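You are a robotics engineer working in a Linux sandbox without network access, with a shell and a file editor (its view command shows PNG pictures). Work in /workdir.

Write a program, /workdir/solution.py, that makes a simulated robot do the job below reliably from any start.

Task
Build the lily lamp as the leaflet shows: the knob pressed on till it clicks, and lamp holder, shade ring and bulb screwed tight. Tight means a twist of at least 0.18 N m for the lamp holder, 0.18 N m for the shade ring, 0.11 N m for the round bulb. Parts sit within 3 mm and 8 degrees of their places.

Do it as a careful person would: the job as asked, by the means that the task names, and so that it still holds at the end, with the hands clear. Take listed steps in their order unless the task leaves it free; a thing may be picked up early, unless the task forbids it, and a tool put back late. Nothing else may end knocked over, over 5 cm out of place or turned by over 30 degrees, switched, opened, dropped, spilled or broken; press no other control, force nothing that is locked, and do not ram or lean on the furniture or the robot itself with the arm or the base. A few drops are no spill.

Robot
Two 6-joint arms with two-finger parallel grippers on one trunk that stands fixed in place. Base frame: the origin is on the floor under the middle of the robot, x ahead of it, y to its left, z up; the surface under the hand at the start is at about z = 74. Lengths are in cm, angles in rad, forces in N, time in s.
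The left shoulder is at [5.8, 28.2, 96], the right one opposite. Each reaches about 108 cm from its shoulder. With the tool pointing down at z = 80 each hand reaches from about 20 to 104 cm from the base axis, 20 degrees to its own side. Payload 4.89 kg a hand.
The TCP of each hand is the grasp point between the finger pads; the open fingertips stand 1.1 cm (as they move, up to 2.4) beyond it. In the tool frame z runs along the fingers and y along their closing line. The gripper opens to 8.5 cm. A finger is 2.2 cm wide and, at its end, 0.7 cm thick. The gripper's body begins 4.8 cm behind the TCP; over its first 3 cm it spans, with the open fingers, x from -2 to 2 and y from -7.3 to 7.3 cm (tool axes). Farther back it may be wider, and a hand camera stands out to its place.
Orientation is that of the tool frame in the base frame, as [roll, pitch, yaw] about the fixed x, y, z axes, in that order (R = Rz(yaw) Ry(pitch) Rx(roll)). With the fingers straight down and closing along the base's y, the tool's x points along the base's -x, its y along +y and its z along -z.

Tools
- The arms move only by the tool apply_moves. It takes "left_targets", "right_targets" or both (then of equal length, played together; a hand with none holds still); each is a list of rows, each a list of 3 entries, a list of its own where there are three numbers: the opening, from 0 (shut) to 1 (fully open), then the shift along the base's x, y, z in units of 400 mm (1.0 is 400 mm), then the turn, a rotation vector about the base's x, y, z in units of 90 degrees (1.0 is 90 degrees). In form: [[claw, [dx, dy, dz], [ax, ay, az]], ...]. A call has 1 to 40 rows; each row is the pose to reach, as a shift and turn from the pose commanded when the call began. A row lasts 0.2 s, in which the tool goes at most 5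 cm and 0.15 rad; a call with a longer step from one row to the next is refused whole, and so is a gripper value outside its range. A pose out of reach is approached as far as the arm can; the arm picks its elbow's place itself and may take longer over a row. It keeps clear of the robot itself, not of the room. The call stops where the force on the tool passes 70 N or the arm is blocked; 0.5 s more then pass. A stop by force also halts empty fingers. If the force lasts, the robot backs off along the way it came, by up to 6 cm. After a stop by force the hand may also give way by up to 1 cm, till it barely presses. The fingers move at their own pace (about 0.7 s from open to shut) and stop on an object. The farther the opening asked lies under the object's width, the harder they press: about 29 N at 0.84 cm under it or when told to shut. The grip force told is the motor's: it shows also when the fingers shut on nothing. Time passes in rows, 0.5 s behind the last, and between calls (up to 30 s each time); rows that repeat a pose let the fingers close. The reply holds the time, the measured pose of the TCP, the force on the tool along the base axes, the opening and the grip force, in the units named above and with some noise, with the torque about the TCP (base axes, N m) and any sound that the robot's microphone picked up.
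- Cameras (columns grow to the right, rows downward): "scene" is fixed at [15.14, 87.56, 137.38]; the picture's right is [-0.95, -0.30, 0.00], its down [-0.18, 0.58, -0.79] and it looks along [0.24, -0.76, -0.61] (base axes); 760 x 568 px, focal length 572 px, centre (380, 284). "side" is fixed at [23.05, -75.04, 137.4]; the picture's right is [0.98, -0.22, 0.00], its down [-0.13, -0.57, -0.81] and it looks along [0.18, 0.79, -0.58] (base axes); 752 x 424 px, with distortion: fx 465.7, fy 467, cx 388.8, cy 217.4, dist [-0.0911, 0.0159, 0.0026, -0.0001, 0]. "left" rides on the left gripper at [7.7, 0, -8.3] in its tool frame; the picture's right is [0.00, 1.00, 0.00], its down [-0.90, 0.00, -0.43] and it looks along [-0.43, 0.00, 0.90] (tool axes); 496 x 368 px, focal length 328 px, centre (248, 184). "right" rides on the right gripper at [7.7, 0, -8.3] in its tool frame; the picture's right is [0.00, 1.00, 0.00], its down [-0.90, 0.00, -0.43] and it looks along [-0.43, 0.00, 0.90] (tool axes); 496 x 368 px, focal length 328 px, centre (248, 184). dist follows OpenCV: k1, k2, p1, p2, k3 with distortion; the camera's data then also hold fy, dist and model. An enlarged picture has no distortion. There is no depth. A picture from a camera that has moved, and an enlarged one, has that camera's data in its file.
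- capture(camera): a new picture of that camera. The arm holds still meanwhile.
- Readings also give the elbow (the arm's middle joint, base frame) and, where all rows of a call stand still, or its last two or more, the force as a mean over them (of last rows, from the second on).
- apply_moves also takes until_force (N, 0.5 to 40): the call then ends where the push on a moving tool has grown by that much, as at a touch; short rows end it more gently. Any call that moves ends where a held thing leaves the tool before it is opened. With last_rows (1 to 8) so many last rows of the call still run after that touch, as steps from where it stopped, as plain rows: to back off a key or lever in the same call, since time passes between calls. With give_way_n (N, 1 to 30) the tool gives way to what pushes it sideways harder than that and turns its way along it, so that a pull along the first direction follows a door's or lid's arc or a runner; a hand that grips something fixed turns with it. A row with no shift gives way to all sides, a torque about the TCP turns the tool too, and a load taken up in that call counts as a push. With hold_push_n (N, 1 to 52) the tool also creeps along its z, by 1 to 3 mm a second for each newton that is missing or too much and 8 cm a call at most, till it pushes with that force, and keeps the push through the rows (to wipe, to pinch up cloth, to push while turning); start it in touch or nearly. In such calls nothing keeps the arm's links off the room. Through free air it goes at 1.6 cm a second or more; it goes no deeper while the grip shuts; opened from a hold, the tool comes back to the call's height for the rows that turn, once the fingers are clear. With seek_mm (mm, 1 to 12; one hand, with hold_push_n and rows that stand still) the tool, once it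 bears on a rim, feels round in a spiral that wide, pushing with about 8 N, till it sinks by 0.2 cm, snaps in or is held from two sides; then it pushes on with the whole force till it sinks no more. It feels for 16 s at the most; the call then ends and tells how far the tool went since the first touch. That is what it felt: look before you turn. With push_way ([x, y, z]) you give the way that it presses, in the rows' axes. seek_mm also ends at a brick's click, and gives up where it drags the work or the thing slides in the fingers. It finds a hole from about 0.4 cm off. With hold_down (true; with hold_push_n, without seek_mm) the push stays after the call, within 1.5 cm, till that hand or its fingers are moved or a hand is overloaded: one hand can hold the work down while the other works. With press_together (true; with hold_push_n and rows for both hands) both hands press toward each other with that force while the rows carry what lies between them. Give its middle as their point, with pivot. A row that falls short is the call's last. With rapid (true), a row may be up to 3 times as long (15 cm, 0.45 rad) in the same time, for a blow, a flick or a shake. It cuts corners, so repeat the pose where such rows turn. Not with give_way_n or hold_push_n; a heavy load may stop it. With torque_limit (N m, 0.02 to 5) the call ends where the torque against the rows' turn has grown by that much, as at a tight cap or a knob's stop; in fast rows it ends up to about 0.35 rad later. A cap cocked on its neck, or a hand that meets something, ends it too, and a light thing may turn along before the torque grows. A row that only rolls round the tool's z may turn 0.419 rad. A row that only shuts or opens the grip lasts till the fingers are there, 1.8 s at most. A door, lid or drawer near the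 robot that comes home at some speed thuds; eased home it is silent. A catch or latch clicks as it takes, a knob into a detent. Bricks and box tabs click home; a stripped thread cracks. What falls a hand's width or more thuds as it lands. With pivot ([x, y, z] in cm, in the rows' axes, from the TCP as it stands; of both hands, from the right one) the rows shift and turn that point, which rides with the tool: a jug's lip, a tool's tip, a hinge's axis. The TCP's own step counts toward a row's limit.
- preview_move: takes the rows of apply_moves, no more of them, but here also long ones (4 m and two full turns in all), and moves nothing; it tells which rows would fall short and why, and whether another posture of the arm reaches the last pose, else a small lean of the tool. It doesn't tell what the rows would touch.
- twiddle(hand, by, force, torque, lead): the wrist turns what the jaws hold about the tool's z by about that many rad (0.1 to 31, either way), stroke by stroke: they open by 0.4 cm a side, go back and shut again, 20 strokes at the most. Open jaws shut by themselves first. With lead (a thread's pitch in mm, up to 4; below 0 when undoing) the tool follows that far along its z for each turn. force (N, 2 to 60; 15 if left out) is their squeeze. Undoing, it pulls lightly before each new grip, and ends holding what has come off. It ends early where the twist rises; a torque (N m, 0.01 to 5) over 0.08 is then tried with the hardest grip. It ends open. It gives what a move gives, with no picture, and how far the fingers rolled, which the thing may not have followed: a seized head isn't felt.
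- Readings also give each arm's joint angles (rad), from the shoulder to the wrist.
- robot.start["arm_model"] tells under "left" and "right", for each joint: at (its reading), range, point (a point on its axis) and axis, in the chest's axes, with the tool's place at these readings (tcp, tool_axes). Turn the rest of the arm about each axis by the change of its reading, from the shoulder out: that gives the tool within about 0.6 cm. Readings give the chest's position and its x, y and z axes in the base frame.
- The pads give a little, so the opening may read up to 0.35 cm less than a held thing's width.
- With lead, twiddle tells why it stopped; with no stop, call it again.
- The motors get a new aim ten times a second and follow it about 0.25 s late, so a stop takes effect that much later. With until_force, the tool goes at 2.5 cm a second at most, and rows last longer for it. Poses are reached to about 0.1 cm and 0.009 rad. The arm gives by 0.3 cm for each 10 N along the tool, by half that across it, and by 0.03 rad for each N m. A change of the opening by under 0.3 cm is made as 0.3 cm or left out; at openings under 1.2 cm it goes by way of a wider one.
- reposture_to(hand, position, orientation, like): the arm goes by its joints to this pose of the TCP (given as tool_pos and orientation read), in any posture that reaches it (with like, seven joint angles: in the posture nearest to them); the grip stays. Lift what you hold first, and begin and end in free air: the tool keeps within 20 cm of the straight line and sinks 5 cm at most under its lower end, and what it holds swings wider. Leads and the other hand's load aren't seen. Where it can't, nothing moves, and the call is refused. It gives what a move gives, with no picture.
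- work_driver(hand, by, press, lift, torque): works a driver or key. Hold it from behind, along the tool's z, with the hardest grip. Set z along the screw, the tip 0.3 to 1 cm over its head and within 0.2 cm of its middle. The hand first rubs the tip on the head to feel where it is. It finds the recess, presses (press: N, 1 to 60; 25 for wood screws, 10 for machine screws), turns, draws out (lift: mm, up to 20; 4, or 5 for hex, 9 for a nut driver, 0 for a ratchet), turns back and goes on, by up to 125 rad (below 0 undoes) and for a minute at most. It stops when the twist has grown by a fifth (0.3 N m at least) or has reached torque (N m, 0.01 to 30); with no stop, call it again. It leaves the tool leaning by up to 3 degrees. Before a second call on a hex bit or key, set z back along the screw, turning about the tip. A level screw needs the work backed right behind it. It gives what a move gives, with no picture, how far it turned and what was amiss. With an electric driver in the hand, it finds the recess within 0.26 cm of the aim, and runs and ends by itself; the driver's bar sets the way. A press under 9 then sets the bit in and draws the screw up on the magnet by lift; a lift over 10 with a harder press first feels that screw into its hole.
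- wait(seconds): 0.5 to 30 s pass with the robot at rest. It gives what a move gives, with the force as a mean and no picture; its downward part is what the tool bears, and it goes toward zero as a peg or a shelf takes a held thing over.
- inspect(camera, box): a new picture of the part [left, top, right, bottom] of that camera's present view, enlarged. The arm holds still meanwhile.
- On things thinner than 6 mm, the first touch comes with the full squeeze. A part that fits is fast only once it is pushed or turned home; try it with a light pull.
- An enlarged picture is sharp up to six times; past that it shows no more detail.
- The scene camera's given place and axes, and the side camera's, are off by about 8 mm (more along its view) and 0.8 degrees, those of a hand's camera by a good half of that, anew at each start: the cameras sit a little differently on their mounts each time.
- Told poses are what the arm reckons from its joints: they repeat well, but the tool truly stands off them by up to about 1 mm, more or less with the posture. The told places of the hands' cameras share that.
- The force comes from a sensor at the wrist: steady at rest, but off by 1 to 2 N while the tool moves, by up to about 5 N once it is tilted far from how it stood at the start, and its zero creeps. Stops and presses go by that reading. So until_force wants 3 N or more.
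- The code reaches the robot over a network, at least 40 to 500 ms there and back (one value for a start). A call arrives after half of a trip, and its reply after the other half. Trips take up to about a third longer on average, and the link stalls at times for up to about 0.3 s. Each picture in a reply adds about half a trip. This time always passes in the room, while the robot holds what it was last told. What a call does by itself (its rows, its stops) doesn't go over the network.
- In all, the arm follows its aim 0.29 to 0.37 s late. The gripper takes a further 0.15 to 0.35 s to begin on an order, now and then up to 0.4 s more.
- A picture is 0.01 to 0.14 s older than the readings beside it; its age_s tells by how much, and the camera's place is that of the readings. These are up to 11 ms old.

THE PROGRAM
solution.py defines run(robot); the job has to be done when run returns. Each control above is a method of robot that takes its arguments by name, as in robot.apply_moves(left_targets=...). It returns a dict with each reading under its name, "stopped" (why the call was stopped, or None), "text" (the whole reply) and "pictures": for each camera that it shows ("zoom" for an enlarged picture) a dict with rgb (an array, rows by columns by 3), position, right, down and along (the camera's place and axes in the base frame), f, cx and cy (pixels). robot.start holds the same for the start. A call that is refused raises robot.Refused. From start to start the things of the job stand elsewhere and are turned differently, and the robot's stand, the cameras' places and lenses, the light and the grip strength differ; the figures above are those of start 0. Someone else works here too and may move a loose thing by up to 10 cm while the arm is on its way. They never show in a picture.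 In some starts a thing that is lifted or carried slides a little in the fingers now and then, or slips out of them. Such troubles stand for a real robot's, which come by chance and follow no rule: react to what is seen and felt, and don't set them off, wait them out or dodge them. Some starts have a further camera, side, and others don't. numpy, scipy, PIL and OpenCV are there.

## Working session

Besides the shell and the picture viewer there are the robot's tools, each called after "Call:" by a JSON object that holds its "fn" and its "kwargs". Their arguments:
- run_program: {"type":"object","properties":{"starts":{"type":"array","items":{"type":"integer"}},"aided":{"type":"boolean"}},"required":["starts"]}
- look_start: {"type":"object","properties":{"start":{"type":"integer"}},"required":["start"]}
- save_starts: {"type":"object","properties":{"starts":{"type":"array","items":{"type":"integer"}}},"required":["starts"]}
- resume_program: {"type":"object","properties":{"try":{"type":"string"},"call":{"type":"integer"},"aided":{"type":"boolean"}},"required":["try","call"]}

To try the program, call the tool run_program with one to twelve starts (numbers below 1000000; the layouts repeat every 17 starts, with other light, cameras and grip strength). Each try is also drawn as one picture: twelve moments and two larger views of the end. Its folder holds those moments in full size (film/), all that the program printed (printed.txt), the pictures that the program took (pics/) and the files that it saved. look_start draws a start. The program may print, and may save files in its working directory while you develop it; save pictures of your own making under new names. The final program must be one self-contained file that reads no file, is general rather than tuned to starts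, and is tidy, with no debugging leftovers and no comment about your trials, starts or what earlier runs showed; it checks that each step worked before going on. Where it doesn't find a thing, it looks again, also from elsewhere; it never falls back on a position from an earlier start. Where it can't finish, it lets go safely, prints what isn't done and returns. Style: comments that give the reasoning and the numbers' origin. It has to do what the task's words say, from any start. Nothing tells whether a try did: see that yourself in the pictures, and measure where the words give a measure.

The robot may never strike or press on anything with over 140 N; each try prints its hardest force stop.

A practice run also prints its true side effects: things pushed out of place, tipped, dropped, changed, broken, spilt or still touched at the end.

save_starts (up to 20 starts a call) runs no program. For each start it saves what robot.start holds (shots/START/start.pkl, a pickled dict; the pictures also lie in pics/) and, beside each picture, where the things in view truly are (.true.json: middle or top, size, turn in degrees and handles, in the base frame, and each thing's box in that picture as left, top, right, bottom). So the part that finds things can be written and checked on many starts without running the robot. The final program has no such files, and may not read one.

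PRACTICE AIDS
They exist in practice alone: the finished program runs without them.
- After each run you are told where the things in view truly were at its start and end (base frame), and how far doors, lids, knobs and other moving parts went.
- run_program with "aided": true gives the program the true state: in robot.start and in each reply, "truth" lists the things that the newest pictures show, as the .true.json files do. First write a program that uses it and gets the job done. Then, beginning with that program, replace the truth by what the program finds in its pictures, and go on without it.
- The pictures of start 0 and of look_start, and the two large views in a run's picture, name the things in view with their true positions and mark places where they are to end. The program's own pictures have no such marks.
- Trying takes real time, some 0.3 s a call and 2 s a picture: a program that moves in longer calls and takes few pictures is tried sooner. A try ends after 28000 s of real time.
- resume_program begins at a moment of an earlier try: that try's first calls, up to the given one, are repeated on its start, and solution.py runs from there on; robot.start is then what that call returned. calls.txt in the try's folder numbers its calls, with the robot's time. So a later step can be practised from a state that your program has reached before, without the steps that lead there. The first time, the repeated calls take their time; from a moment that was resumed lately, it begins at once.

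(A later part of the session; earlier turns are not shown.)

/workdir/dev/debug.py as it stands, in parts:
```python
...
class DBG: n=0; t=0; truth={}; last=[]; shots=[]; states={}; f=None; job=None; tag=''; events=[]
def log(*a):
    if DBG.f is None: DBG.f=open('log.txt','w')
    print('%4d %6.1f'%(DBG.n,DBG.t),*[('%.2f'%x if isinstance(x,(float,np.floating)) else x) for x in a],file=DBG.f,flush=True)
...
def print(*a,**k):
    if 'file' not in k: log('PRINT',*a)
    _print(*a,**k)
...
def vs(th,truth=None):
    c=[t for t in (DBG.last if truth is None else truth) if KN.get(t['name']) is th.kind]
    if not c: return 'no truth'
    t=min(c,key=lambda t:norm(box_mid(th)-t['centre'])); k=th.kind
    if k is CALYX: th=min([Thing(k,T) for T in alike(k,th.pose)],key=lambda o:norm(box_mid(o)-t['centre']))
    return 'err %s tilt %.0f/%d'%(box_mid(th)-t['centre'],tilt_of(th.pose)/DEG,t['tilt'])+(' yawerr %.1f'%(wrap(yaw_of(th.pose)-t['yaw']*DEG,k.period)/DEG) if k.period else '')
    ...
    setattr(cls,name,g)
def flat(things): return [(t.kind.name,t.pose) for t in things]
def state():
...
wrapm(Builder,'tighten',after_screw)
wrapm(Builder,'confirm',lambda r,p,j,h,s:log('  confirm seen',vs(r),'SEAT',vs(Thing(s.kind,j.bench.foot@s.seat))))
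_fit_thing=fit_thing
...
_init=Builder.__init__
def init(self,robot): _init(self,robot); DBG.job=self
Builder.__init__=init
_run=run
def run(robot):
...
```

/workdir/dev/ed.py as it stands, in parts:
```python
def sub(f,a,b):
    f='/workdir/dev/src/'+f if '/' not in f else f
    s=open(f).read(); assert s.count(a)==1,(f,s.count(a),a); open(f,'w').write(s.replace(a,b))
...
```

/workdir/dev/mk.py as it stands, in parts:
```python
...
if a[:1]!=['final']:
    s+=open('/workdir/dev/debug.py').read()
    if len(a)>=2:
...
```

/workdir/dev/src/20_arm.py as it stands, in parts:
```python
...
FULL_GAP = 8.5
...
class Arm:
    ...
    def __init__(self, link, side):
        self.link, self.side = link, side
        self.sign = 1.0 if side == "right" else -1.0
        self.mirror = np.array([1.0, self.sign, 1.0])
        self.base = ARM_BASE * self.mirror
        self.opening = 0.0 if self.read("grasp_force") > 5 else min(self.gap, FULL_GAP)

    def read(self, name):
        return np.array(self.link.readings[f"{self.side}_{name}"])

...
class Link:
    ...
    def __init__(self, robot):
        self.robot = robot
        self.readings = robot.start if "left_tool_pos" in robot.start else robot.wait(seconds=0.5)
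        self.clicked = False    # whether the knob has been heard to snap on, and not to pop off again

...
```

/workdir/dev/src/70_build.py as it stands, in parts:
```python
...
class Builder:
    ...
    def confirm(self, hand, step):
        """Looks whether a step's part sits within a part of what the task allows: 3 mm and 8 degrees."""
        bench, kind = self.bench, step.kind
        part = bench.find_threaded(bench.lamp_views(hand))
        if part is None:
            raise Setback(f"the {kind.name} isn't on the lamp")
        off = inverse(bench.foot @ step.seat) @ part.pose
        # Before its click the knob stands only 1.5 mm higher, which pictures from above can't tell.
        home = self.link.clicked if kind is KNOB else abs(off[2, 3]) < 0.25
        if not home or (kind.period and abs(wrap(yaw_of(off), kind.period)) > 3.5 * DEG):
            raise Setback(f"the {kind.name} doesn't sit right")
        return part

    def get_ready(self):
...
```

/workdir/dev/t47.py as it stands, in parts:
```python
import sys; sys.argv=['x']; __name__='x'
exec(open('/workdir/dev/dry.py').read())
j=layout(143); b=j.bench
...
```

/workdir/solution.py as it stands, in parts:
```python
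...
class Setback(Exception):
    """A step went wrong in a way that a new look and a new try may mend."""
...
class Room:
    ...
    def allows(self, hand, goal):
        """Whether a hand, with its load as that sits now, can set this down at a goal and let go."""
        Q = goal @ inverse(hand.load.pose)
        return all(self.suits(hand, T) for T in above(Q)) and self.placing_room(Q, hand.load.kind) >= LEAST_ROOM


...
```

```bash
cd /workdir; cat > /tmp/e.py <<'E'
exec(open('/workdir/dev/ed.py').read())
sub('20_arm.py','''        self.robot = robot
        self.readings = robot.start if "left_tool_pos" in robot.start else robot.wait(seconds=0.5)
''','''        self.robot, self.readings = robot, robot.start
''')
sub('20_arm.py','''        self.opening = 0.0 if self.read("grasp_force") > 5 else min(self.gap, FULL_GAP)
''','''        self.opening = min(self.gap, FULL_GAP)      # as last ordered; every row has to repeat it
''')
sub('70_build.py','''        """Looks whether a step's part sits within a part of what the task allows: 3 mm and 8 degrees."""''',
'''        """Checks that a step's part sits well within the 3 mm and 8 degrees that the task allows."""''')
sub('70_build.py','''            raise Setback(f"the {kind.name} doesn't sit right")
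        return part
''','''            raise Setback(f"the {kind.name} doesn't sit right")
''')
D='/workdir/dev/debug.py'
sub(D,"log('  confirm seen',vs(r),'SEAT'","log('  confirm SEAT'")
sub(D,"def init(self,robot): _init(self,robot); DBG.job=self","""def init(self,robot):
    if 'left_tool_pos' not in robot.start: robot.start.update(robot.wait(seconds=0.5))
    _init(self,robot); DBG.job=self""")
sub(D,"def flat(things): return [(t.kind.name,t.pose) for t in things]","def flat(things): return [(t.kind.name,t.pose) for t in things]")
E
python /tmp/e.py; python dev/mk.py final; awk 'length>120' solution.py; wc solution.py; python -m pyflakes solution.py 2>&1 | head; grep -n -i -E "start [0-9]|run [0-9]|trial|debug|truth|todo|earlier" solution.py; python - <<'E'
import ast,re
s=open('/workdir/solution.py').read(); t=ast.parse(s)
names=[n.name for n in ast.walk(t) if isinstance(n,(ast.FunctionDef,ast.ClassDef))]+[x.id for n in t.body if isinstance(n,ast.Assign) for g in n.targets for x in ast.walk(g) if isinstance(x,ast.Name)]
print([n for n in set(names) if len(re.findall(r'\b'+n+r'\b',s))<2])
print(re.findall(r'\n\n\n\n+',s), [l for l in s.split('\n') if l!=l.rstrip()])
E
export OMP_NUM_THREADS=1; python dev/dry.py 0 1 | tail -5; cp solution.py dev/final_a.py
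```

```text
  2219  14891 115108 solution.py
python3.13: No module named pyflakes
['run']
[] []
0 [64.   2.2] -90 FAIL step 1 the knob doesn't sit right [] [] 11s
```

```bash
cd /workdir; grep -n -i -E "click|snap|heard|confirm" dev/dry.py; wc -l dev/dry.py
```

```text
6:    readings={f'{s}_{k}':v for s in('left','right') for k,v in dict(grasp_force=0,finger_gap=3).items()}; clicked=False
61:            j.link.clicked=False; j.mount(st)
65 dev/dry.py
```

```bash
cd /workdir; sed -n 1,65p dev/dry.py | cut -c1-200 | grep -n -E "press|feel|Link|class"; sed -i 's/^            j.link.clicked=False; j.mount(st)/            j.mount(st)/' dev/dry.py; python - <<'E'
s=open('/workdir/dev/dry.py').read()
i=s.index('\nfor ',s.index('class '))
print(s[i:i+200])
E
```

```text
4:np.set_printoptions(precision=1,suppress=True)
5:class FL:
26:Builder.lower=lower; Arm.feel=lambda *a:True; Builder.tighten=lambda *a:0.5Traceback (most recent call last):
  File "<stdin>", line 2, in <module>
ValueError: substring not found
```

```bash
cd /workdir; sed -i "s/Arm.feel=lambda \*a:True/Arm.feel=lambda h,*a:setattr(h.link,'clicked',True) or True/" dev/dry.py; export OMP_NUM_THREADS=1; python dev/dry.py 0 2 | tail -3; cmp solution.py dev/final_a.py && echo same
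```

```text
0 [64.   2.2] -90 ok [] 33s
1 [49.  10.4] 112 ok [] 30s
same
```

Call:
{"fn": "run_program", "kwargs": {"starts": [118,119,120,121,122,123,124,125,126,127,128,129]}}

```text
start 118: the program ran to its end; ended at 1671 s after 617 calls; force stops 0; side effects: none; picture: runs/042_start118/film.png
truly, at the start (base frame, cm): lamp foot middle [48.8, 4.9, 82.4], turned -90.0 degrees; stem sleeve middle [46.9, 23.3, 76.3], turned 63.0 degrees; stem leaf middle [30.5, 37.5, 76.2], turned -70.0 degrees; stem sleeve middle [40.4, 16.2, 76.3], turned 17.0 degrees; stem leaf middle [29.2, 26.1, 76.2], turned -166.0 degrees; stem sleeve middle [39.4, -4.7, 76.3], turned 29.0 degrees; green star calyx middle [56.2, 17.9, 75.5], turned -90.0 degrees; large petal whorl middle [50.6, 36.4, 76.8], turned -90.0 degrees; medium petal whorl middle [52.8, -13.6, 77.1], turned -90.0 degrees; small petal whorl middle [50.0, -34.2, 77.3], turned -81.0 degrees; lamp holder middle [33.8, -3.3, 77.3], turned 169.0 degrees; shade ring middle [31.5, -28.8, 75.5], turned 43.0 degrees; round bulb middle [27.5, 10.4, 76.1], turned -158.0 degrees; dimmer knob middle [36.7, 3.8, 75.7], turned 144.0 degrees; lily lamp leaflet middle [75.6, -0.2, 87.3], turned -93.0 degrees; red plug middle [67.6, -45.9, 74.7], turned -90.0 degrees
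truly, at the end (base frame, cm): lamp foot middle [48.8, 4.9, 82.4], turned -91.0 degrees; stem sleeve middle [48.8, 4.9, 86.5], turned 48.0 degrees; stem leaf middle [50.0, 1.1, 85.2], turned -72.0 degrees; stem sleeve middle [48.8, 4.9, 78.5], turned 15.0 degrees; stem leaf middle [47.5, 8.7, 81.2], turned 108.0 degrees; stem sleeve middle [48.8, 4.9, 82.5], turned 27.0 degrees; green star calyx middle [48.8, 4.4, 88.5], turned -92.0 degrees; large petal whorl middle [48.8, 4.9, 91.5], turned -151.0 degrees; medium petal whorl middle [48.7, 5.0, 93.1], turned -60.0 degrees; small petal whorl middle [48.8, 5.0, 94.5], turned -31.0 degrees; lamp holder middle [48.8, 4.9, 91.5], turned 10.0 degrees; shade ring middle [48.8, 4.9, 93.9], turned 164.0 degrees; round bulb middle [48.8, 4.9, 95.7], turned -11.0 degrees; dimmer knob middle [46.1, 1.6, 77.9], turned 143.0 degrees; white lead middle [56.7, -64.5, 74.3]; red lead middle [56.7, -49.5, 74.3]
The lamp is built.

start 119: the program ran to its end; ended at 2046 s after 734 calls; force stops 0; side effects: none; picture: runs/042_start119/film.png
truly, at the start (base frame, cm): lamp foot middle [49.0, 10.0, 82.4], turned -90.0 degrees; stem sleeve middle [39.7, -8.2, 76.3], turned 4.0 degrees; stem leaf middle [29.8, 48.4, 75.8], turned 34.0 degrees; stem sleeve middle [25.6, 24.0, 75.1], turned -88.0 degrees; stem leaf middle [26.6, 34.1, 75.3], turned 100.0 degrees; stem sleeve middle [39.1, 46.0, 76.3], turned 179.0 degrees; green star calyx middle [56.5, 23.0, 75.5], turned -90.0 degrees; large petal whorl middle [51.0, 41.5, 76.8], turned -90.0 degrees; medium petal whorl middle [53.0, -8.5, 77.1], turned -90.0 degrees; small petal whorl middle [39.0, -30.3, 77.3], turned -69.0 degrees; lamp holder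 middle [45.7, 24.8, 77.3], turned -119.0 degrees; shade ring middle [28.8, 7.5, 75.5], turned 46.0 degrees; round bulb middle [29.5, -15.6, 76.5], turned -137.0 degrees; dimmer knob middle [38.6, 20.7, 75.7], turned 51.0 degrees; lily lamp leaflet middle [77.3, 7.3, 87.3], turned -91.0 degrees; lamp work board middle [46.0, 10.0, 75.2], turned -90.0 degrees
truly, at the end (base frame, cm): lamp foot middle [49.1, 10.0, 82.4], turned -92.0 degrees; stem sleeve middle [49.1, 10.1, 78.5], turned 3.0 degrees; stem leaf middle [47.9, 13.9, 81.2], turned 108.0 degrees; stem sleeve middle [49.1, 10.1, 86.5], turned 119.0 degrees; stem leaf middle [50.4, 6.2, 85.2], turned -71.0 degrees; stem sleeve middle [49.1, 10.0, 82.5], turned 145.0 degrees; green star calyx middle [49.2, 9.5, 88.5], turned -93.0 degrees; large petal whorl middle [49.2, 10.0, 91.5], turned -154.0 degrees; medium petal whorl middle [49.1, 10.0, 93.1], turned -65.0 degrees; small petal whorl middle [49.2, 10.0, 94.5], turned -35.0 degrees; lamp holder middle [49.1, 10.0, 91.5], turned -85.0 degrees; shade ring middle [49.1, 10.0, 93.9], turned -27.0 degrees; round bulb middle [49.1, 10.0, 95.7], turned 137.0 degrees; dimmer knob middle [46.4, 6.7, 77.9], turned 36.0 degrees; white lead middle [56.7, -59.5, 74.3]; red lead middle [56.7, -44.5, 74.3]
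Step 2: the fingers didn't get the sleeve.
The lamp is built.

start 120: the program ran to its end; ended at 1641 s after 646 calls; force stops 0; side effects: none; picture: runs/042_start120/film.png
truly, at the start (base frame, cm): lamp foot middle [74.0, 5.0, 82.4], turned -90.0 degrees; stem sleeve middle [63.8, 31.9, 76.3], turned 55.0 degrees; stem leaf middle [58.1, 49.7, 74.8], turned 6.0 degrees; stem sleeve middle [50.5, 33.7, 75.1], turned 87.0 degrees; stem leaf middle [57.1, 25.4, 76.2], turned 167.0 degrees; stem sleeve middle [54.5, 14.5, 76.3], turned 77.0 degrees; green star calyx middle [81.5, 18.0, 75.5], turned -90.0 degrees; large petal whorl middle [76.0, 36.5, 76.8], turned -90.0 degrees; medium petal whorl middle [77.1, -12.2, 77.1], turned 87.0 degrees; small petal whorl middle [60.1, -33.2, 77.3], turned -77.0 degrees; lamp holder middle [62.6, 9.8, 77.3], turned -178.0 degrees; shade ring middle [59.9, 16.9, 75.5], turned 167.0 degrees; round bulb middle [63.5, -24.6, 76.5], turned 10.0 degrees; dimmer knob middle [56.3, 6.1, 75.7], turned 14.0 degrees; red lead middle [81.7, -49.5, 74.3]; lamp work board middle [71.0, 5.0, 75.2], turned -90.0 degrees
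truly, at the end (base frame, cm): lamp foot middle [74.0, 4.9, 82.4], turned -91.0 degrees; stem sleeve middle [74.1, 4.9, 82.5], turned 19.0 degrees; stem leaf middle [75.4, 1.1, 85.2], turned -71.0 degrees; stem sleeve middle [74.0, 4.9, 86.5], turned -3.0 degrees; stem leaf middle [72.7, 8.8, 81.2], turned 109.0 degrees; stem sleeve middle [74.1, 4.8, 78.5], turned 72.0 degrees; green star calyx middle [74.0, 4.3, 88.5], turned -92.0 degrees; large petal whorl middle [74.0, 4.9, 91.5], turned -91.0 degrees; medium petal whorl middle [73.9, 4.9, 93.1], turned 59.0 degrees; small petal whorl middle [73.9, 4.9, 94.5], turned -31.0 degrees; lamp holder middle [74.0, 4.9, 91.5], turned -31.0 degrees; shade ring middle [74.0, 4.9, 93.9], turned -156.0 degrees; round bulb middle [74.0, 4.9, 95.7], turned 130.0 degrees; dimmer knob middle [71.4, 1.5, 77.9], turned 15.0 degrees
The lamp is built.

start 121: the program ran to its end; ended at 1852 s after 647 calls; force stops 0; side effects: none; picture: runs/042_start121/film.png
truly, at the start (base frame, cm): lamp foot middle [44.0, 5.0, 82.4], turned -90.0 degrees; stem sleeve middle [23.7, 3.6, 76.3], turned -156.0 degrees; stem leaf middle [24.7, 48.2, 76.2], turned 89.0 degrees; stem sleeve middle [32.5, 25.4, 76.3], turned 71.0 degrees; stem leaf middle [31.2, 33.9, 76.2], turned -77.0 degrees; stem sleeve middle [20.8, 25.5, 75.1], turned -89.0 degrees; green star calyx middle [51.5, 18.0, 75.5], turned -90.0 degrees; large petal whorl middle [46.0, 36.5, 76.8], turned -90.0 degrees; medium petal whorl middle [46.2, -12.4, 77.1], turned -90.0 degrees; small petal whorl middle [36.1, -34.9, 77.3], turned -112.0 degrees; lamp holder middle [32.8, 13.1, 77.3], turned -106.0 degrees; shade ring middle [33.4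, 3.2, 75.5], turned 125.0 degrees; round bulb middle [33.8, -7.5, 76.5], turned -24.0 degrees; dimmer knob middle [33.7, -16.0, 75.7], turned -25.0 degrees; lily lamp leaflet middle [71.1, 1.0, 87.3], turned -92.0 degrees; lamp work board middle [41.0, 5.0, 75.2], turned -90.0 degrees
truly, at the end (base frame, cm): lamp foot middle [44.0, 4.9, 82.4], turned -91.0 degrees; stem sleeve middle [44.0, 4.9, 82.5], turned -144.0 degrees; stem leaf middle [45.3, 1.1, 85.2], turned -71.0 degrees; stem sleeve middle [44.1, 4.9, 78.5], turned 38.0 degrees; stem leaf middle [42.6, 8.8, 81.2], turned 109.0 degrees; stem sleeve middle [44.0, 4.9, 86.5], turned 108.0 degrees; green star calyx middle [44.0, 4.4, 88.5], turned -91.0 degrees; large petal whorl middle [43.9, 4.9, 91.5], turned -151.0 degrees; medium petal whorl middle [44.0, 4.9, 93.1], turned -61.0 degrees; small petal whorl middle [44.0, 4.9, 94.5], turned -91.0 degrees; lamp holder middle [44.0, 4.9, 91.5], turned 95.0 degrees; shade ring middle [44.0, 4.9, 93.9], turned -78.0 degrees; round bulb middle [44.0, 4.9, 95.7], turned 155.0 degrees; dimmer knob middle [41.4, 1.6, 77.9], turned -87.0 degrees; white lead middle [51.7, -64.5, 74.3]; red lead middle [51.7, -49.5, 74.3]
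The lamp is built.

start 122: the program ran to its end; ended at 1538 s after 587 calls; force stops 0; side effects: none; picture: runs/042_start122/film.png
truly, at the start (base frame, cm): lamp foot middle [49.0, 10.0, 82.4], turned -90.0 degrees; stem sleeve middle [32.7, 14.6, 76.3], turned 13.0 degrees; stem leaf middle [33.9, 48.6, 76.2], turned -97.0 degrees; stem sleeve middle [39.6, 17.5, 76.3], turned 164.0 degrees; stem leaf middle [32.5, 34.4, 76.2], turned -90.0 degrees; stem sleeve middle [32.5, -6.8, 76.3], turned 171.0 degrees; green star calyx middle [56.5, 23.0, 75.5], turned -90.0 degrees; large petal whorl middle [51.0, 41.5, 76.8], turned -90.0 degrees; medium petal whorl middle [53.0, -8.5, 77.1], turned -90.0 degrees; small petal whorl middle [46.6, -28.1, 77.3], turned 50.0 degrees; lamp holder middle [36.2, -0.5, 77.3], turned 117.0 degrees; shade ring middle [27.3, 6.1, 75.2], turned 48.0 degrees; round bulb middle [28.4, -25.6, 76.2], turned -166.0 degrees; dimmer knob middle [27.3, 30.9, 74.8], turned -30.0 degrees; lily lamp leaflet middle [78.0, 14.4, 87.3], turned -99.0 degrees; red plug middle [67.6, -40.9, 74.7], turned -90.0 degrees
truly, at the end (base frame, cm): lamp foot middle [49.0, 10.0, 82.4], turned -91.0 degrees; stem sleeve middle [49.0, 9.9, 86.5], turned 10.0 degrees; stem leaf middle [50.4, 6.1, 85.2], turned -70.0 degrees; stem sleeve middle [49.0, 10.0, 78.5], turned 162.0 degrees; stem leaf middle [47.6, 13.8, 81.2], turned 110.0 degrees; stem sleeve middle [49.0, 9.9, 82.5], turned 167.0 degrees; green star calyx middle [49.0, 9.5, 88.5], turned -91.0 degrees; large petal whorl middle [48.9, 10.0, 91.6], turned -149.0 degrees; medium petal whorl middle [48.9, 10.0, 93.1], turned -59.0 degrees; small petal whorl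 middle [49.0, 10.1, 94.5], turned 91.0 degrees; lamp holder middle [49.0, 10.0, 91.5], turned -126.0 degrees; shade ring middle [49.0, 10.0, 93.9], turned -115.0 degrees; round bulb middle [49.0, 10.0, 95.7], turned 11.0 degrees; dimmer knob middle [46.4, 6.6, 77.9], turned -104.0 degrees; white lead middle [56.7, -59.5, 74.3]; red lead middle [56.7, -44.5, 74.3]
The lamp is built.

start 123: the program ran to its end; ended at 1759 s after 621 calls; force stops 0; side effects: none; picture: runs/042_start123/film.png
truly, at the start (base frame, cm): lamp foot middle [53.4, 10.6, 82.4], turned -89.0 degrees; stem sleeve middle [46.7, 21.1, 76.3], turned 15.0 degrees; stem leaf middle [39.6, 49.8, 76.2], turned 127.0 degrees; stem sleeve middle [41.4, 40.8, 76.3], turned -165.0 degrees; stem leaf middle [39.4, 30.6, 76.2], turned -14.0 degrees; stem sleeve middle [30.9, 19.9, 75.1], turned 103.0 degrees; green star calyx middle [60.7, 23.7, 75.5], turned -89.0 degrees; large petal whorl middle [55.0, 42.1, 76.8], turned -89.0 degrees; medium petal whorl middle [56.0, -11.2, 77.1], turned 39.0 degrees; small petal whorl middle [42.2, -31.4, 77.3], turned 177.0 degrees; lamp holder middle [34.0, 13.2, 77.3], turned -53.0 degrees; shade ring middle [36.0, -20.6, 75.5], turned 167.0 degrees; round bulb middle [35.5, -5.3, 76.5], turned -81.0 degrees; dimmer knob middle [41.3, 23.3, 75.7], turned 125.0 degrees; lamp work board middle [50.4, 10.6, 75.2], turned -89.0 degrees; lily lamp leaflet middle [82.8, 16.0, 87.3], turned -89.0 degrees
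truly, at the end (base frame, cm): lamp foot middle [53.4, 10.6, 82.4], turned -93.0 degrees; stem sleeve middle [53.4, 10.5, 78.5], turned -6.0 degrees; stem leaf middle [54.6, 6.7, 85.2], turned -73.0 degrees; stem sleeve middle [53.4, 10.5, 82.5], turned 177.0 degrees; stem leaf middle [52.2, 14.4, 81.2], turned 108.0 degrees; stem sleeve middle [53.4, 10.5, 86.5], turned -76.0 degrees; green star calyx middle [53.4, 10.1, 88.5], turned -92.0 degrees; large petal whorl middle [53.4, 10.6, 91.6], turned -148.0 degrees; medium petal whorl middle [53.5, 10.6, 93.1], turned 59.0 degrees; small petal whorl middle [53.4, 10.7, 94.5], turned -151.0 degrees; lamp holder middle [53.4, 10.6, 91.5], turned 91.0 degrees; shade ring middle [53.4, 10.6, 93.9], turned 115.0 degrees; round bulb middle [53.4, 10.6, 95.7], turned 44.0 degrees; dimmer knob middle [50.7, 7.3, 77.9], turned 110.0 degrees; white lead middle [61.7, -59.5, 74.3]; red lead middle [61.7, -44.5, 74.3]
The lamp is built.

start 124: the program ran to its end; ended at 1741 s after 672 calls; force stops 0; side effects: none; picture: runs/042_start124/film.png
truly, at the start (base frame, cm): lamp foot middle [43.8, 0.3, 82.4], turned -90.0 degrees; stem sleeve middle [34.1, -0.9, 76.3], turned 170.0 degrees; stem leaf middle [22.0, 45.0, 74.8], turned 93.0 degrees; stem sleeve middle [25.9, -1.5, 76.3], turned -85.0 degrees; stem leaf middle [25.4, 18.5, 76.2], turned 58.0 degrees; stem sleeve middle [34.2, 42.4, 76.3], turned -168.0 degrees; green star calyx middle [51.4, 13.3, 75.5], turned -90.0 degrees; large petal whorl middle [45.9, 31.8, 76.8], turned -90.0 degrees; medium petal whorl middle [47.7, -18.2, 77.1], turned -90.0 degrees; small petal whorl middle [47.7, -36.6, 77.3], turned -161.0 degrees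; lamp holder middle [24.1, -11.4, 77.3], turned -41.0 degrees; shade ring middle [32.3, 9.0, 75.5], turned 80.0 degrees; round bulb middle [25.6, 8.0, 76.5], turned 50.0 degrees; dimmer knob middle [28.0, -30.1, 75.7], turned 130.0 degrees; lily lamp leaflet middle [71.9, 2.6, 87.3], turned -95.0 degrees; lamp work board middle [40.8, 0.3, 75.2], turned -90.0 degrees
truly, at the end (base frame, cm): lamp foot middle [43.8, 0.3, 82.4], turned -91.0 degrees; stem sleeve middle [43.9, 0.3, 86.5], turned 133.0 degrees; stem leaf middle [45.2, -3.5, 85.2], turned -71.0 degrees; stem sleeve middle [43.8, 0.3, 82.5], turned -86.0 degrees; stem leaf middle [42.5, 4.1, 81.2], turned 109.0 degrees; stem sleeve middle [43.9, 0.3, 78.5], turned 129.0 degrees; green star calyx middle [43.8, -0.2, 88.5], turned -91.0 degrees; large petal whorl middle [43.9, 0.3, 91.5], turned -152.0 degrees; medium petal whorl middle [43.9, 0.2, 93.1], turned -63.0 degrees; small petal whorl middle [43.8, 0.2, 94.5], turned -92.0 degrees; lamp holder middle [43.8, 0.3, 91.5], turned 91.0 degrees; shade ring middle [43.8, 0.3, 93.9], turned -20.0 degrees; round bulb middle [43.8, 0.3, 95.7], turned -143.0 degrees; dimmer knob middle [41.2, -3.1, 77.9], turned -107.0 degrees; red lead middle [51.7, -54.5, 74.3]; white lead middle [51.7, -69.5, 74.3]
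The lamp is built.

start 125: the program ran to its end; ended at 1713 s after 598 calls; force stops 0; side effects: none; picture: runs/042_start125/film.png
truly, at the start (base frame, cm): lamp foot middle [74.0, 5.0, 82.4], turned -90.0 degrees; stem sleeve middle [58.6, -6.8, 76.3], turned 51.0 degrees; stem leaf middle [58.2, 47.0, 76.3], turned 5.0 degrees; stem sleeve middle [61.7, 37.1, 76.3], turned 156.0 degrees; stem leaf middle [56.0, 25.5, 76.2], turned -162.0 degrees; stem sleeve middle [50.7, 8.9, 75.1], turned 84.0 degrees; green star calyx middle [81.5, 18.0, 75.5], turned -90.0 degrees; large petal whorl middle [76.0, 36.5, 76.8], turned -90.0 degrees; medium petal whorl middle [78.0, -13.5, 77.1], turned -90.0 degrees; small petal whorl middle [75.6, -34.1, 77.3], turned 83.0 degrees; lamp holder middle [65.5, -12.2, 77.3], turned 142.0 degrees; shade ring middle [58.8, 6.5, 75.5], turned -109.0 degrees; round bulb middle [57.9, -27.0, 76.5], turned -74.0 degrees; dimmer knob middle [52.1, -23.4, 74.8], turned -179.0 degrees; red lead middle [81.7, -49.5, 74.3]; red plug middle [92.6, -45.9, 74.7], turned -90.0 degrees
truly, at the end (base frame, cm): lamp foot middle [73.9, 5.1, 82.4], turned -91.0 degrees; stem sleeve middle [73.9, 5.0, 78.5], turned 44.0 degrees; stem leaf middle [75.1, 1.3, 85.2], turned -71.0 degrees; stem sleeve middle [73.9, 5.1, 82.5], turned 119.0 degrees; stem leaf middle [72.5, 8.9, 81.2], turned 109.0 degrees; stem sleeve middle [73.9, 5.1, 86.5], turned -72.0 degrees; green star calyx middle [73.8, 4.5, 88.5], turned -91.0 degrees; large petal whorl middle [73.8, 5.1, 91.5], turned -93.0 degrees; medium petal whorl middle [73.8, 5.0, 93.1], turned -64.0 degrees; small petal whorl middle [73.8, 5.0, 94.5], turned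 85.0 degrees; lamp holder middle [73.9, 5.1, 91.5], turned -9.0 degrees; shade ring middle [73.9, 5.1, 93.9], turned -134.0 degrees; round bulb middle [73.9, 5.1, 95.7], turned 50.0 degrees; dimmer knob middle [71.2, 1.7, 77.9], turned -170.0 degrees
The lamp is built.

start 126: the program ran to its end; ended at 1486 s after 605 calls; force stops 0; side effects: none; picture: runs/042_start126/film.png
truly, at the start (base frame, cm): lamp foot middle [53.2, 6.4, 82.4], turned -89.0 degrees; stem sleeve middle [35.7, 16.1, 76.3], turned 128.0 degrees; stem leaf middle [33.4, 49.1, 76.2], turned 71.0 degrees; stem sleeve middle [41.9, 42.5, 76.3], turned -40.0 degrees; stem leaf middle [36.2, 30.5, 76.2], turned -89.0 degrees; stem sleeve middle [41.7, 35.5, 76.3], turned 67.0 degrees; green star calyx middle [60.4, 19.5, 75.5], turned -89.0 degrees; large petal whorl middle [54.6, 37.9, 76.8], turned -89.0 degrees; medium petal whorl middle [57.5, -12.1, 77.1], turned -89.0 degrees; small petal whorl middle [45.1, -33.5, 77.3], turned -98.0 degrees; lamp holder middle [47.4, 19.6, 77.3], turned -54.0 degrees; shade ring middle [35.1, 9.6, 75.5], turned 131.0 degrees; round bulb middle [46.3, -17.6, 76.5], turned 38.0 degrees; dimmer knob middle [44.5, -8.3, 75.7], turned -161.0 degrees; lamp work board middle [50.2, 6.3, 75.2], turned -89.0 degrees; red lead middle [61.7, -44.5, 74.3]
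truly, at the end (base frame, cm): lamp foot middle [53.2, 6.4, 82.4], turned -90.0 degrees; stem sleeve middle [53.2, 6.4, 78.5], turned 131.0 degrees; stem leaf middle [54.7, 2.6, 85.2], turned -70.0 degrees; stem sleeve middle [53.3, 6.4, 86.5], turned -87.0 degrees; stem leaf middle [51.8, 10.2, 81.2], turned 110.0 degrees; stem sleeve middle [53.3, 6.4, 82.5], turned 66.0 degrees; green star calyx middle [53.2, 5.9, 88.5], turned -91.0 degrees; large petal whorl middle [53.3, 6.4, 91.5], turned -151.0 degrees; medium petal whorl middle [53.3, 6.4, 93.1], turned -62.0 degrees; small petal whorl middle [53.3, 6.3, 94.5], turned -92.0 degrees; lamp holder middle [53.2, 6.4, 91.5], turned 91.0 degrees; shade ring middle [53.2, 6.4, 93.9], turned 43.0 degrees; round bulb middle [53.2, 6.4, 95.7], turned -85.0 degrees; dimmer knob middle [50.6, 3.0, 77.9], turned -161.0 degrees; white lead middle [61.7, -59.5, 74.3]; red lead middle [61.7, -44.5, 74.3]
The lamp is built.

start 127: the program ran to its end; ended at 1828 s after 632 calls; force stops 0; side effects: none; picture: runs/042_start127/film.png
truly, at the start (base frame, cm): lamp foot middle [49.0, 0.0, 82.4], turned -90.0 degrees; stem sleeve middle [39.4, 24.7, 76.3], turned 96.0 degrees; stem leaf middle [35.2, 40.5, 76.2], turned 56.0 degrees; stem sleeve middle [38.9, 18.5, 76.3], turned 167.0 degrees; stem leaf middle [32.5, 24.4, 76.2], turned -90.0 degrees; stem sleeve middle [34.5, 12.9, 76.3], turned 95.0 degrees; green star calyx middle [56.5, 13.0, 75.5], turned -90.0 degrees; large petal whorl middle [53.0, 32.2, 76.8], turned -94.0 degrees; medium petal whorl middle [53.0, -18.5, 77.1], turned -90.0 degrees; small petal whorl middle [39.0, -42.5, 77.3], turned 24.0 degrees; lamp holder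 middle [36.6, -14.4, 77.3], turned -76.0 degrees; shade ring middle [28.8, -28.9, 75.5], turned 88.0 degrees; round bulb middle [36.5, 3.7, 76.5], turned 9.0 degrees; dimmer knob middle [27.1, 21.8, 74.8], turned 66.0 degrees; lily lamp leaflet middle [74.9, 5.5, 87.3], turned -88.0 degrees; red plug middle [67.6, -50.9, 74.7], turned -90.0 degrees
truly, at the end (base frame, cm): lamp foot middle [49.1, 0.0, 82.4], turned -91.0 degrees; stem sleeve middle [49.1, 0.0, 86.5], turned 77.0 degrees; stem leaf middle [50.4, -3.8, 85.2], turned -71.0 degrees; stem sleeve middle [49.1, 0.0, 78.5], turned 148.0 degrees; stem leaf middle [47.7, 3.9, 81.2], turned 110.0 degrees; stem sleeve middle [49.1, 0.0, 82.5], turned 91.0 degrees; green star calyx middle [49.0, -0.5, 88.5], turned -91.0 degrees; large petal whorl middle [49.1, 0.1, 91.5], turned -152.0 degrees; medium petal whorl middle [49.1, 0.0, 93.1], turned -64.0 degrees; small petal whorl middle [49.1, 0.0, 94.5], turned 86.0 degrees; lamp holder middle [49.1, 0.0, 91.5], turned 119.0 degrees; shade ring middle [49.1, 0.0, 93.9], turned 85.0 degrees; round bulb middle [49.1, 0.0, 95.7], turned 160.0 degrees; dimmer knob middle [46.4, -3.4, 77.9], turned -29.0 degrees; red lead middle [56.7, -54.5, 74.3]; white lead middle [56.7, -69.5, 74.3]
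The lamp is built.

start 128: the program ran to its end; ended at 1709 s after 623 calls; force stops 0; side effects: none; picture: runs/042_start128/film.png
truly, at the start (base frame, cm): lamp foot middle [59.0, 0.0, 82.4], turned -90.0 degrees; stem sleeve middle [35.4, 9.6, 75.1], turned 95.0 degrees; stem leaf middle [42.3, 35.8, 76.2], turned 24.0 degrees; stem sleeve middle [37.1, -5.1, 75.4], turned -164.0 degrees; stem leaf middle [41.0, 22.2, 76.2], turned 164.0 degrees; stem sleeve middle [46.2, -3.2, 76.3], turned -5.0 degrees; green star calyx middle [66.5, 13.0, 75.5], turned -90.0 degrees; large petal whorl middle [61.0, 31.5, 76.8], turned -90.0 degrees; medium petal whorl middle [63.0, -18.5, 77.1], turned -90.0 degrees; small petal whorl middle [45.9, -39.8, 77.3], turned 128.0 degrees; lamp holder middle [45.6, 3.2, 77.3], turned -158.0 degrees; shade ring middle [46.4, 14.5, 75.5], turned -80.0 degrees; round bulb middle [50.7, -21.0, 76.5], turned -13.0 degrees; dimmer knob middle [49.4, 20.8, 75.7], turned 21.0 degrees; lamp work board middle [56.0, 0.0, 75.2], turned -90.0 degrees; red lead middle [66.7, -54.5, 74.3]
truly, at the end (base frame, cm): lamp foot middle [59.0, -0.1, 82.4], turned -90.0 degrees; stem sleeve middle [59.0, -0.1, 86.5], turned 0.0 degrees; stem leaf middle [60.4, -3.9, 85.2], turned -70.0 degrees; stem sleeve middle [59.0, -0.1, 78.5], turned 179.0 degrees; stem leaf middle [57.7, 3.7, 81.2], turned 109.0 degrees; stem sleeve middle [59.0, -0.1, 82.5], turned -5.0 degrees; green star calyx middle [59.0, -0.6, 88.5], turned -90.0 degrees; large petal whorl middle [58.9, -0.1, 91.6], turned -148.0 degrees; medium petal whorl middle [59.0, -0.2, 93.1], turned -59.0 degrees; small petal whorl middle [58.9, -0.2,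 94.5], turned 151.0 degrees; lamp holder middle [59.0, -0.1, 91.5], turned -22.0 degrees; shade ring middle [59.0, -0.1, 93.9], turned -180.0 degrees; round bulb middle [59.0, -0.1, 95.7], turned 122.0 degrees; dimmer knob middle [56.4, -3.5, 77.9], turned 9.0 degrees
The lamp is built.

start 129: the program ran to its end; ended at 1751 s after 679 calls; force stops 0; side effects: none; picture: runs/042_start129/film.png
truly, at the start (base frame, cm): lamp foot middle [49.0, 8.3, 82.4], turned -90.0 degrees; stem sleeve middle [25.4, 25.1, 75.1], turned 75.0 degrees; stem leaf middle [35.0, 43.6, 76.2], turned 114.0 degrees; stem sleeve middle [37.8, 9.7, 76.3], turned 3.0 degrees; stem leaf middle [30.8, 33.8, 76.2], turned 177.0 degrees; stem sleeve middle [26.3, 7.2, 75.1], turned 92.0 degrees; green star calyx middle [56.5, 21.3, 75.5], turned -90.0 degrees; large petal whorl middle [51.0, 39.8, 76.8], turned -90.0 degrees; medium petal whorl middle [53.0, -10.2, 77.1], turned -90.0 degrees; small petal whorl middle [43.0, -26.2, 77.3], turned -90.0 degrees; lamp holder middle [40.4, -9.5, 77.3], turned 78.0 degrees; shade ring middle [30.5, -18.8, 75.5], turned -153.0 degrees; round bulb middle [32.4, -26.9, 76.5], turned -19.0 degrees; dimmer knob middle [38.2, 18.4, 75.7], turned -175.0 degrees; lily lamp leaflet middle [75.4, 20.3, 87.3], turned -89.0 degrees; lamp work board middle [46.0, 8.3, 75.2], turned -90.0 degrees
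truly, at the end (base frame, cm): lamp foot middle [49.0, 8.3, 82.4], turned -91.0 degrees; stem sleeve middle [49.0, 8.3, 82.5], turned -153.0 degrees; stem leaf middle [47.8, 12.1, 81.2], turned 108.0 degrees; stem sleeve middle [49.0, 8.3, 78.5], turned 18.0 degrees; stem leaf middle [50.3, 4.4, 85.2], turned -71.0 degrees; stem sleeve middle [49.0, 8.3, 86.5], turned -70.0 degrees; green star calyx middle [49.0, 7.8, 88.5], turned -91.0 degrees; large petal whorl middle [49.0, 8.2, 91.5], turned -152.0 degrees; medium petal whorl middle [49.0, 8.3, 93.1], turned -62.0 degrees; small petal whorl middle [49.1, 8.3, 94.5], turned -32.0 degrees; lamp holder middle [49.0, 8.3, 91.5], turned -76.0 degrees; shade ring middle [49.0, 8.3, 93.9], turned -76.0 degrees; round bulb middle [49.0, 8.3, 95.7], turned -61.0 degrees; dimmer knob middle [46.4, 4.9, 77.9], turned 169.0 degrees; white lead middle [56.7, -59.5, 74.3]; red lead middle [56.7, -44.5, 74.3]
Step 13: the fingers didn't get the bulb.
The lamp is built.
```

```bash
cd /workdir && cmp solution.py dev/final_a.py && echo same && wc -l solution.py && ls runs | tail -20
```

```text
same
2219 solution.py
041_start110
041_start111
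041_start112
041_start113
041_start114
041_start115
041_start116
041_start117
042_start118
042_start119
042_start120
042_start121
042_start122
042_start123
042_start124
042_start125
042_start126
042_start127
042_start128
042_start129
```

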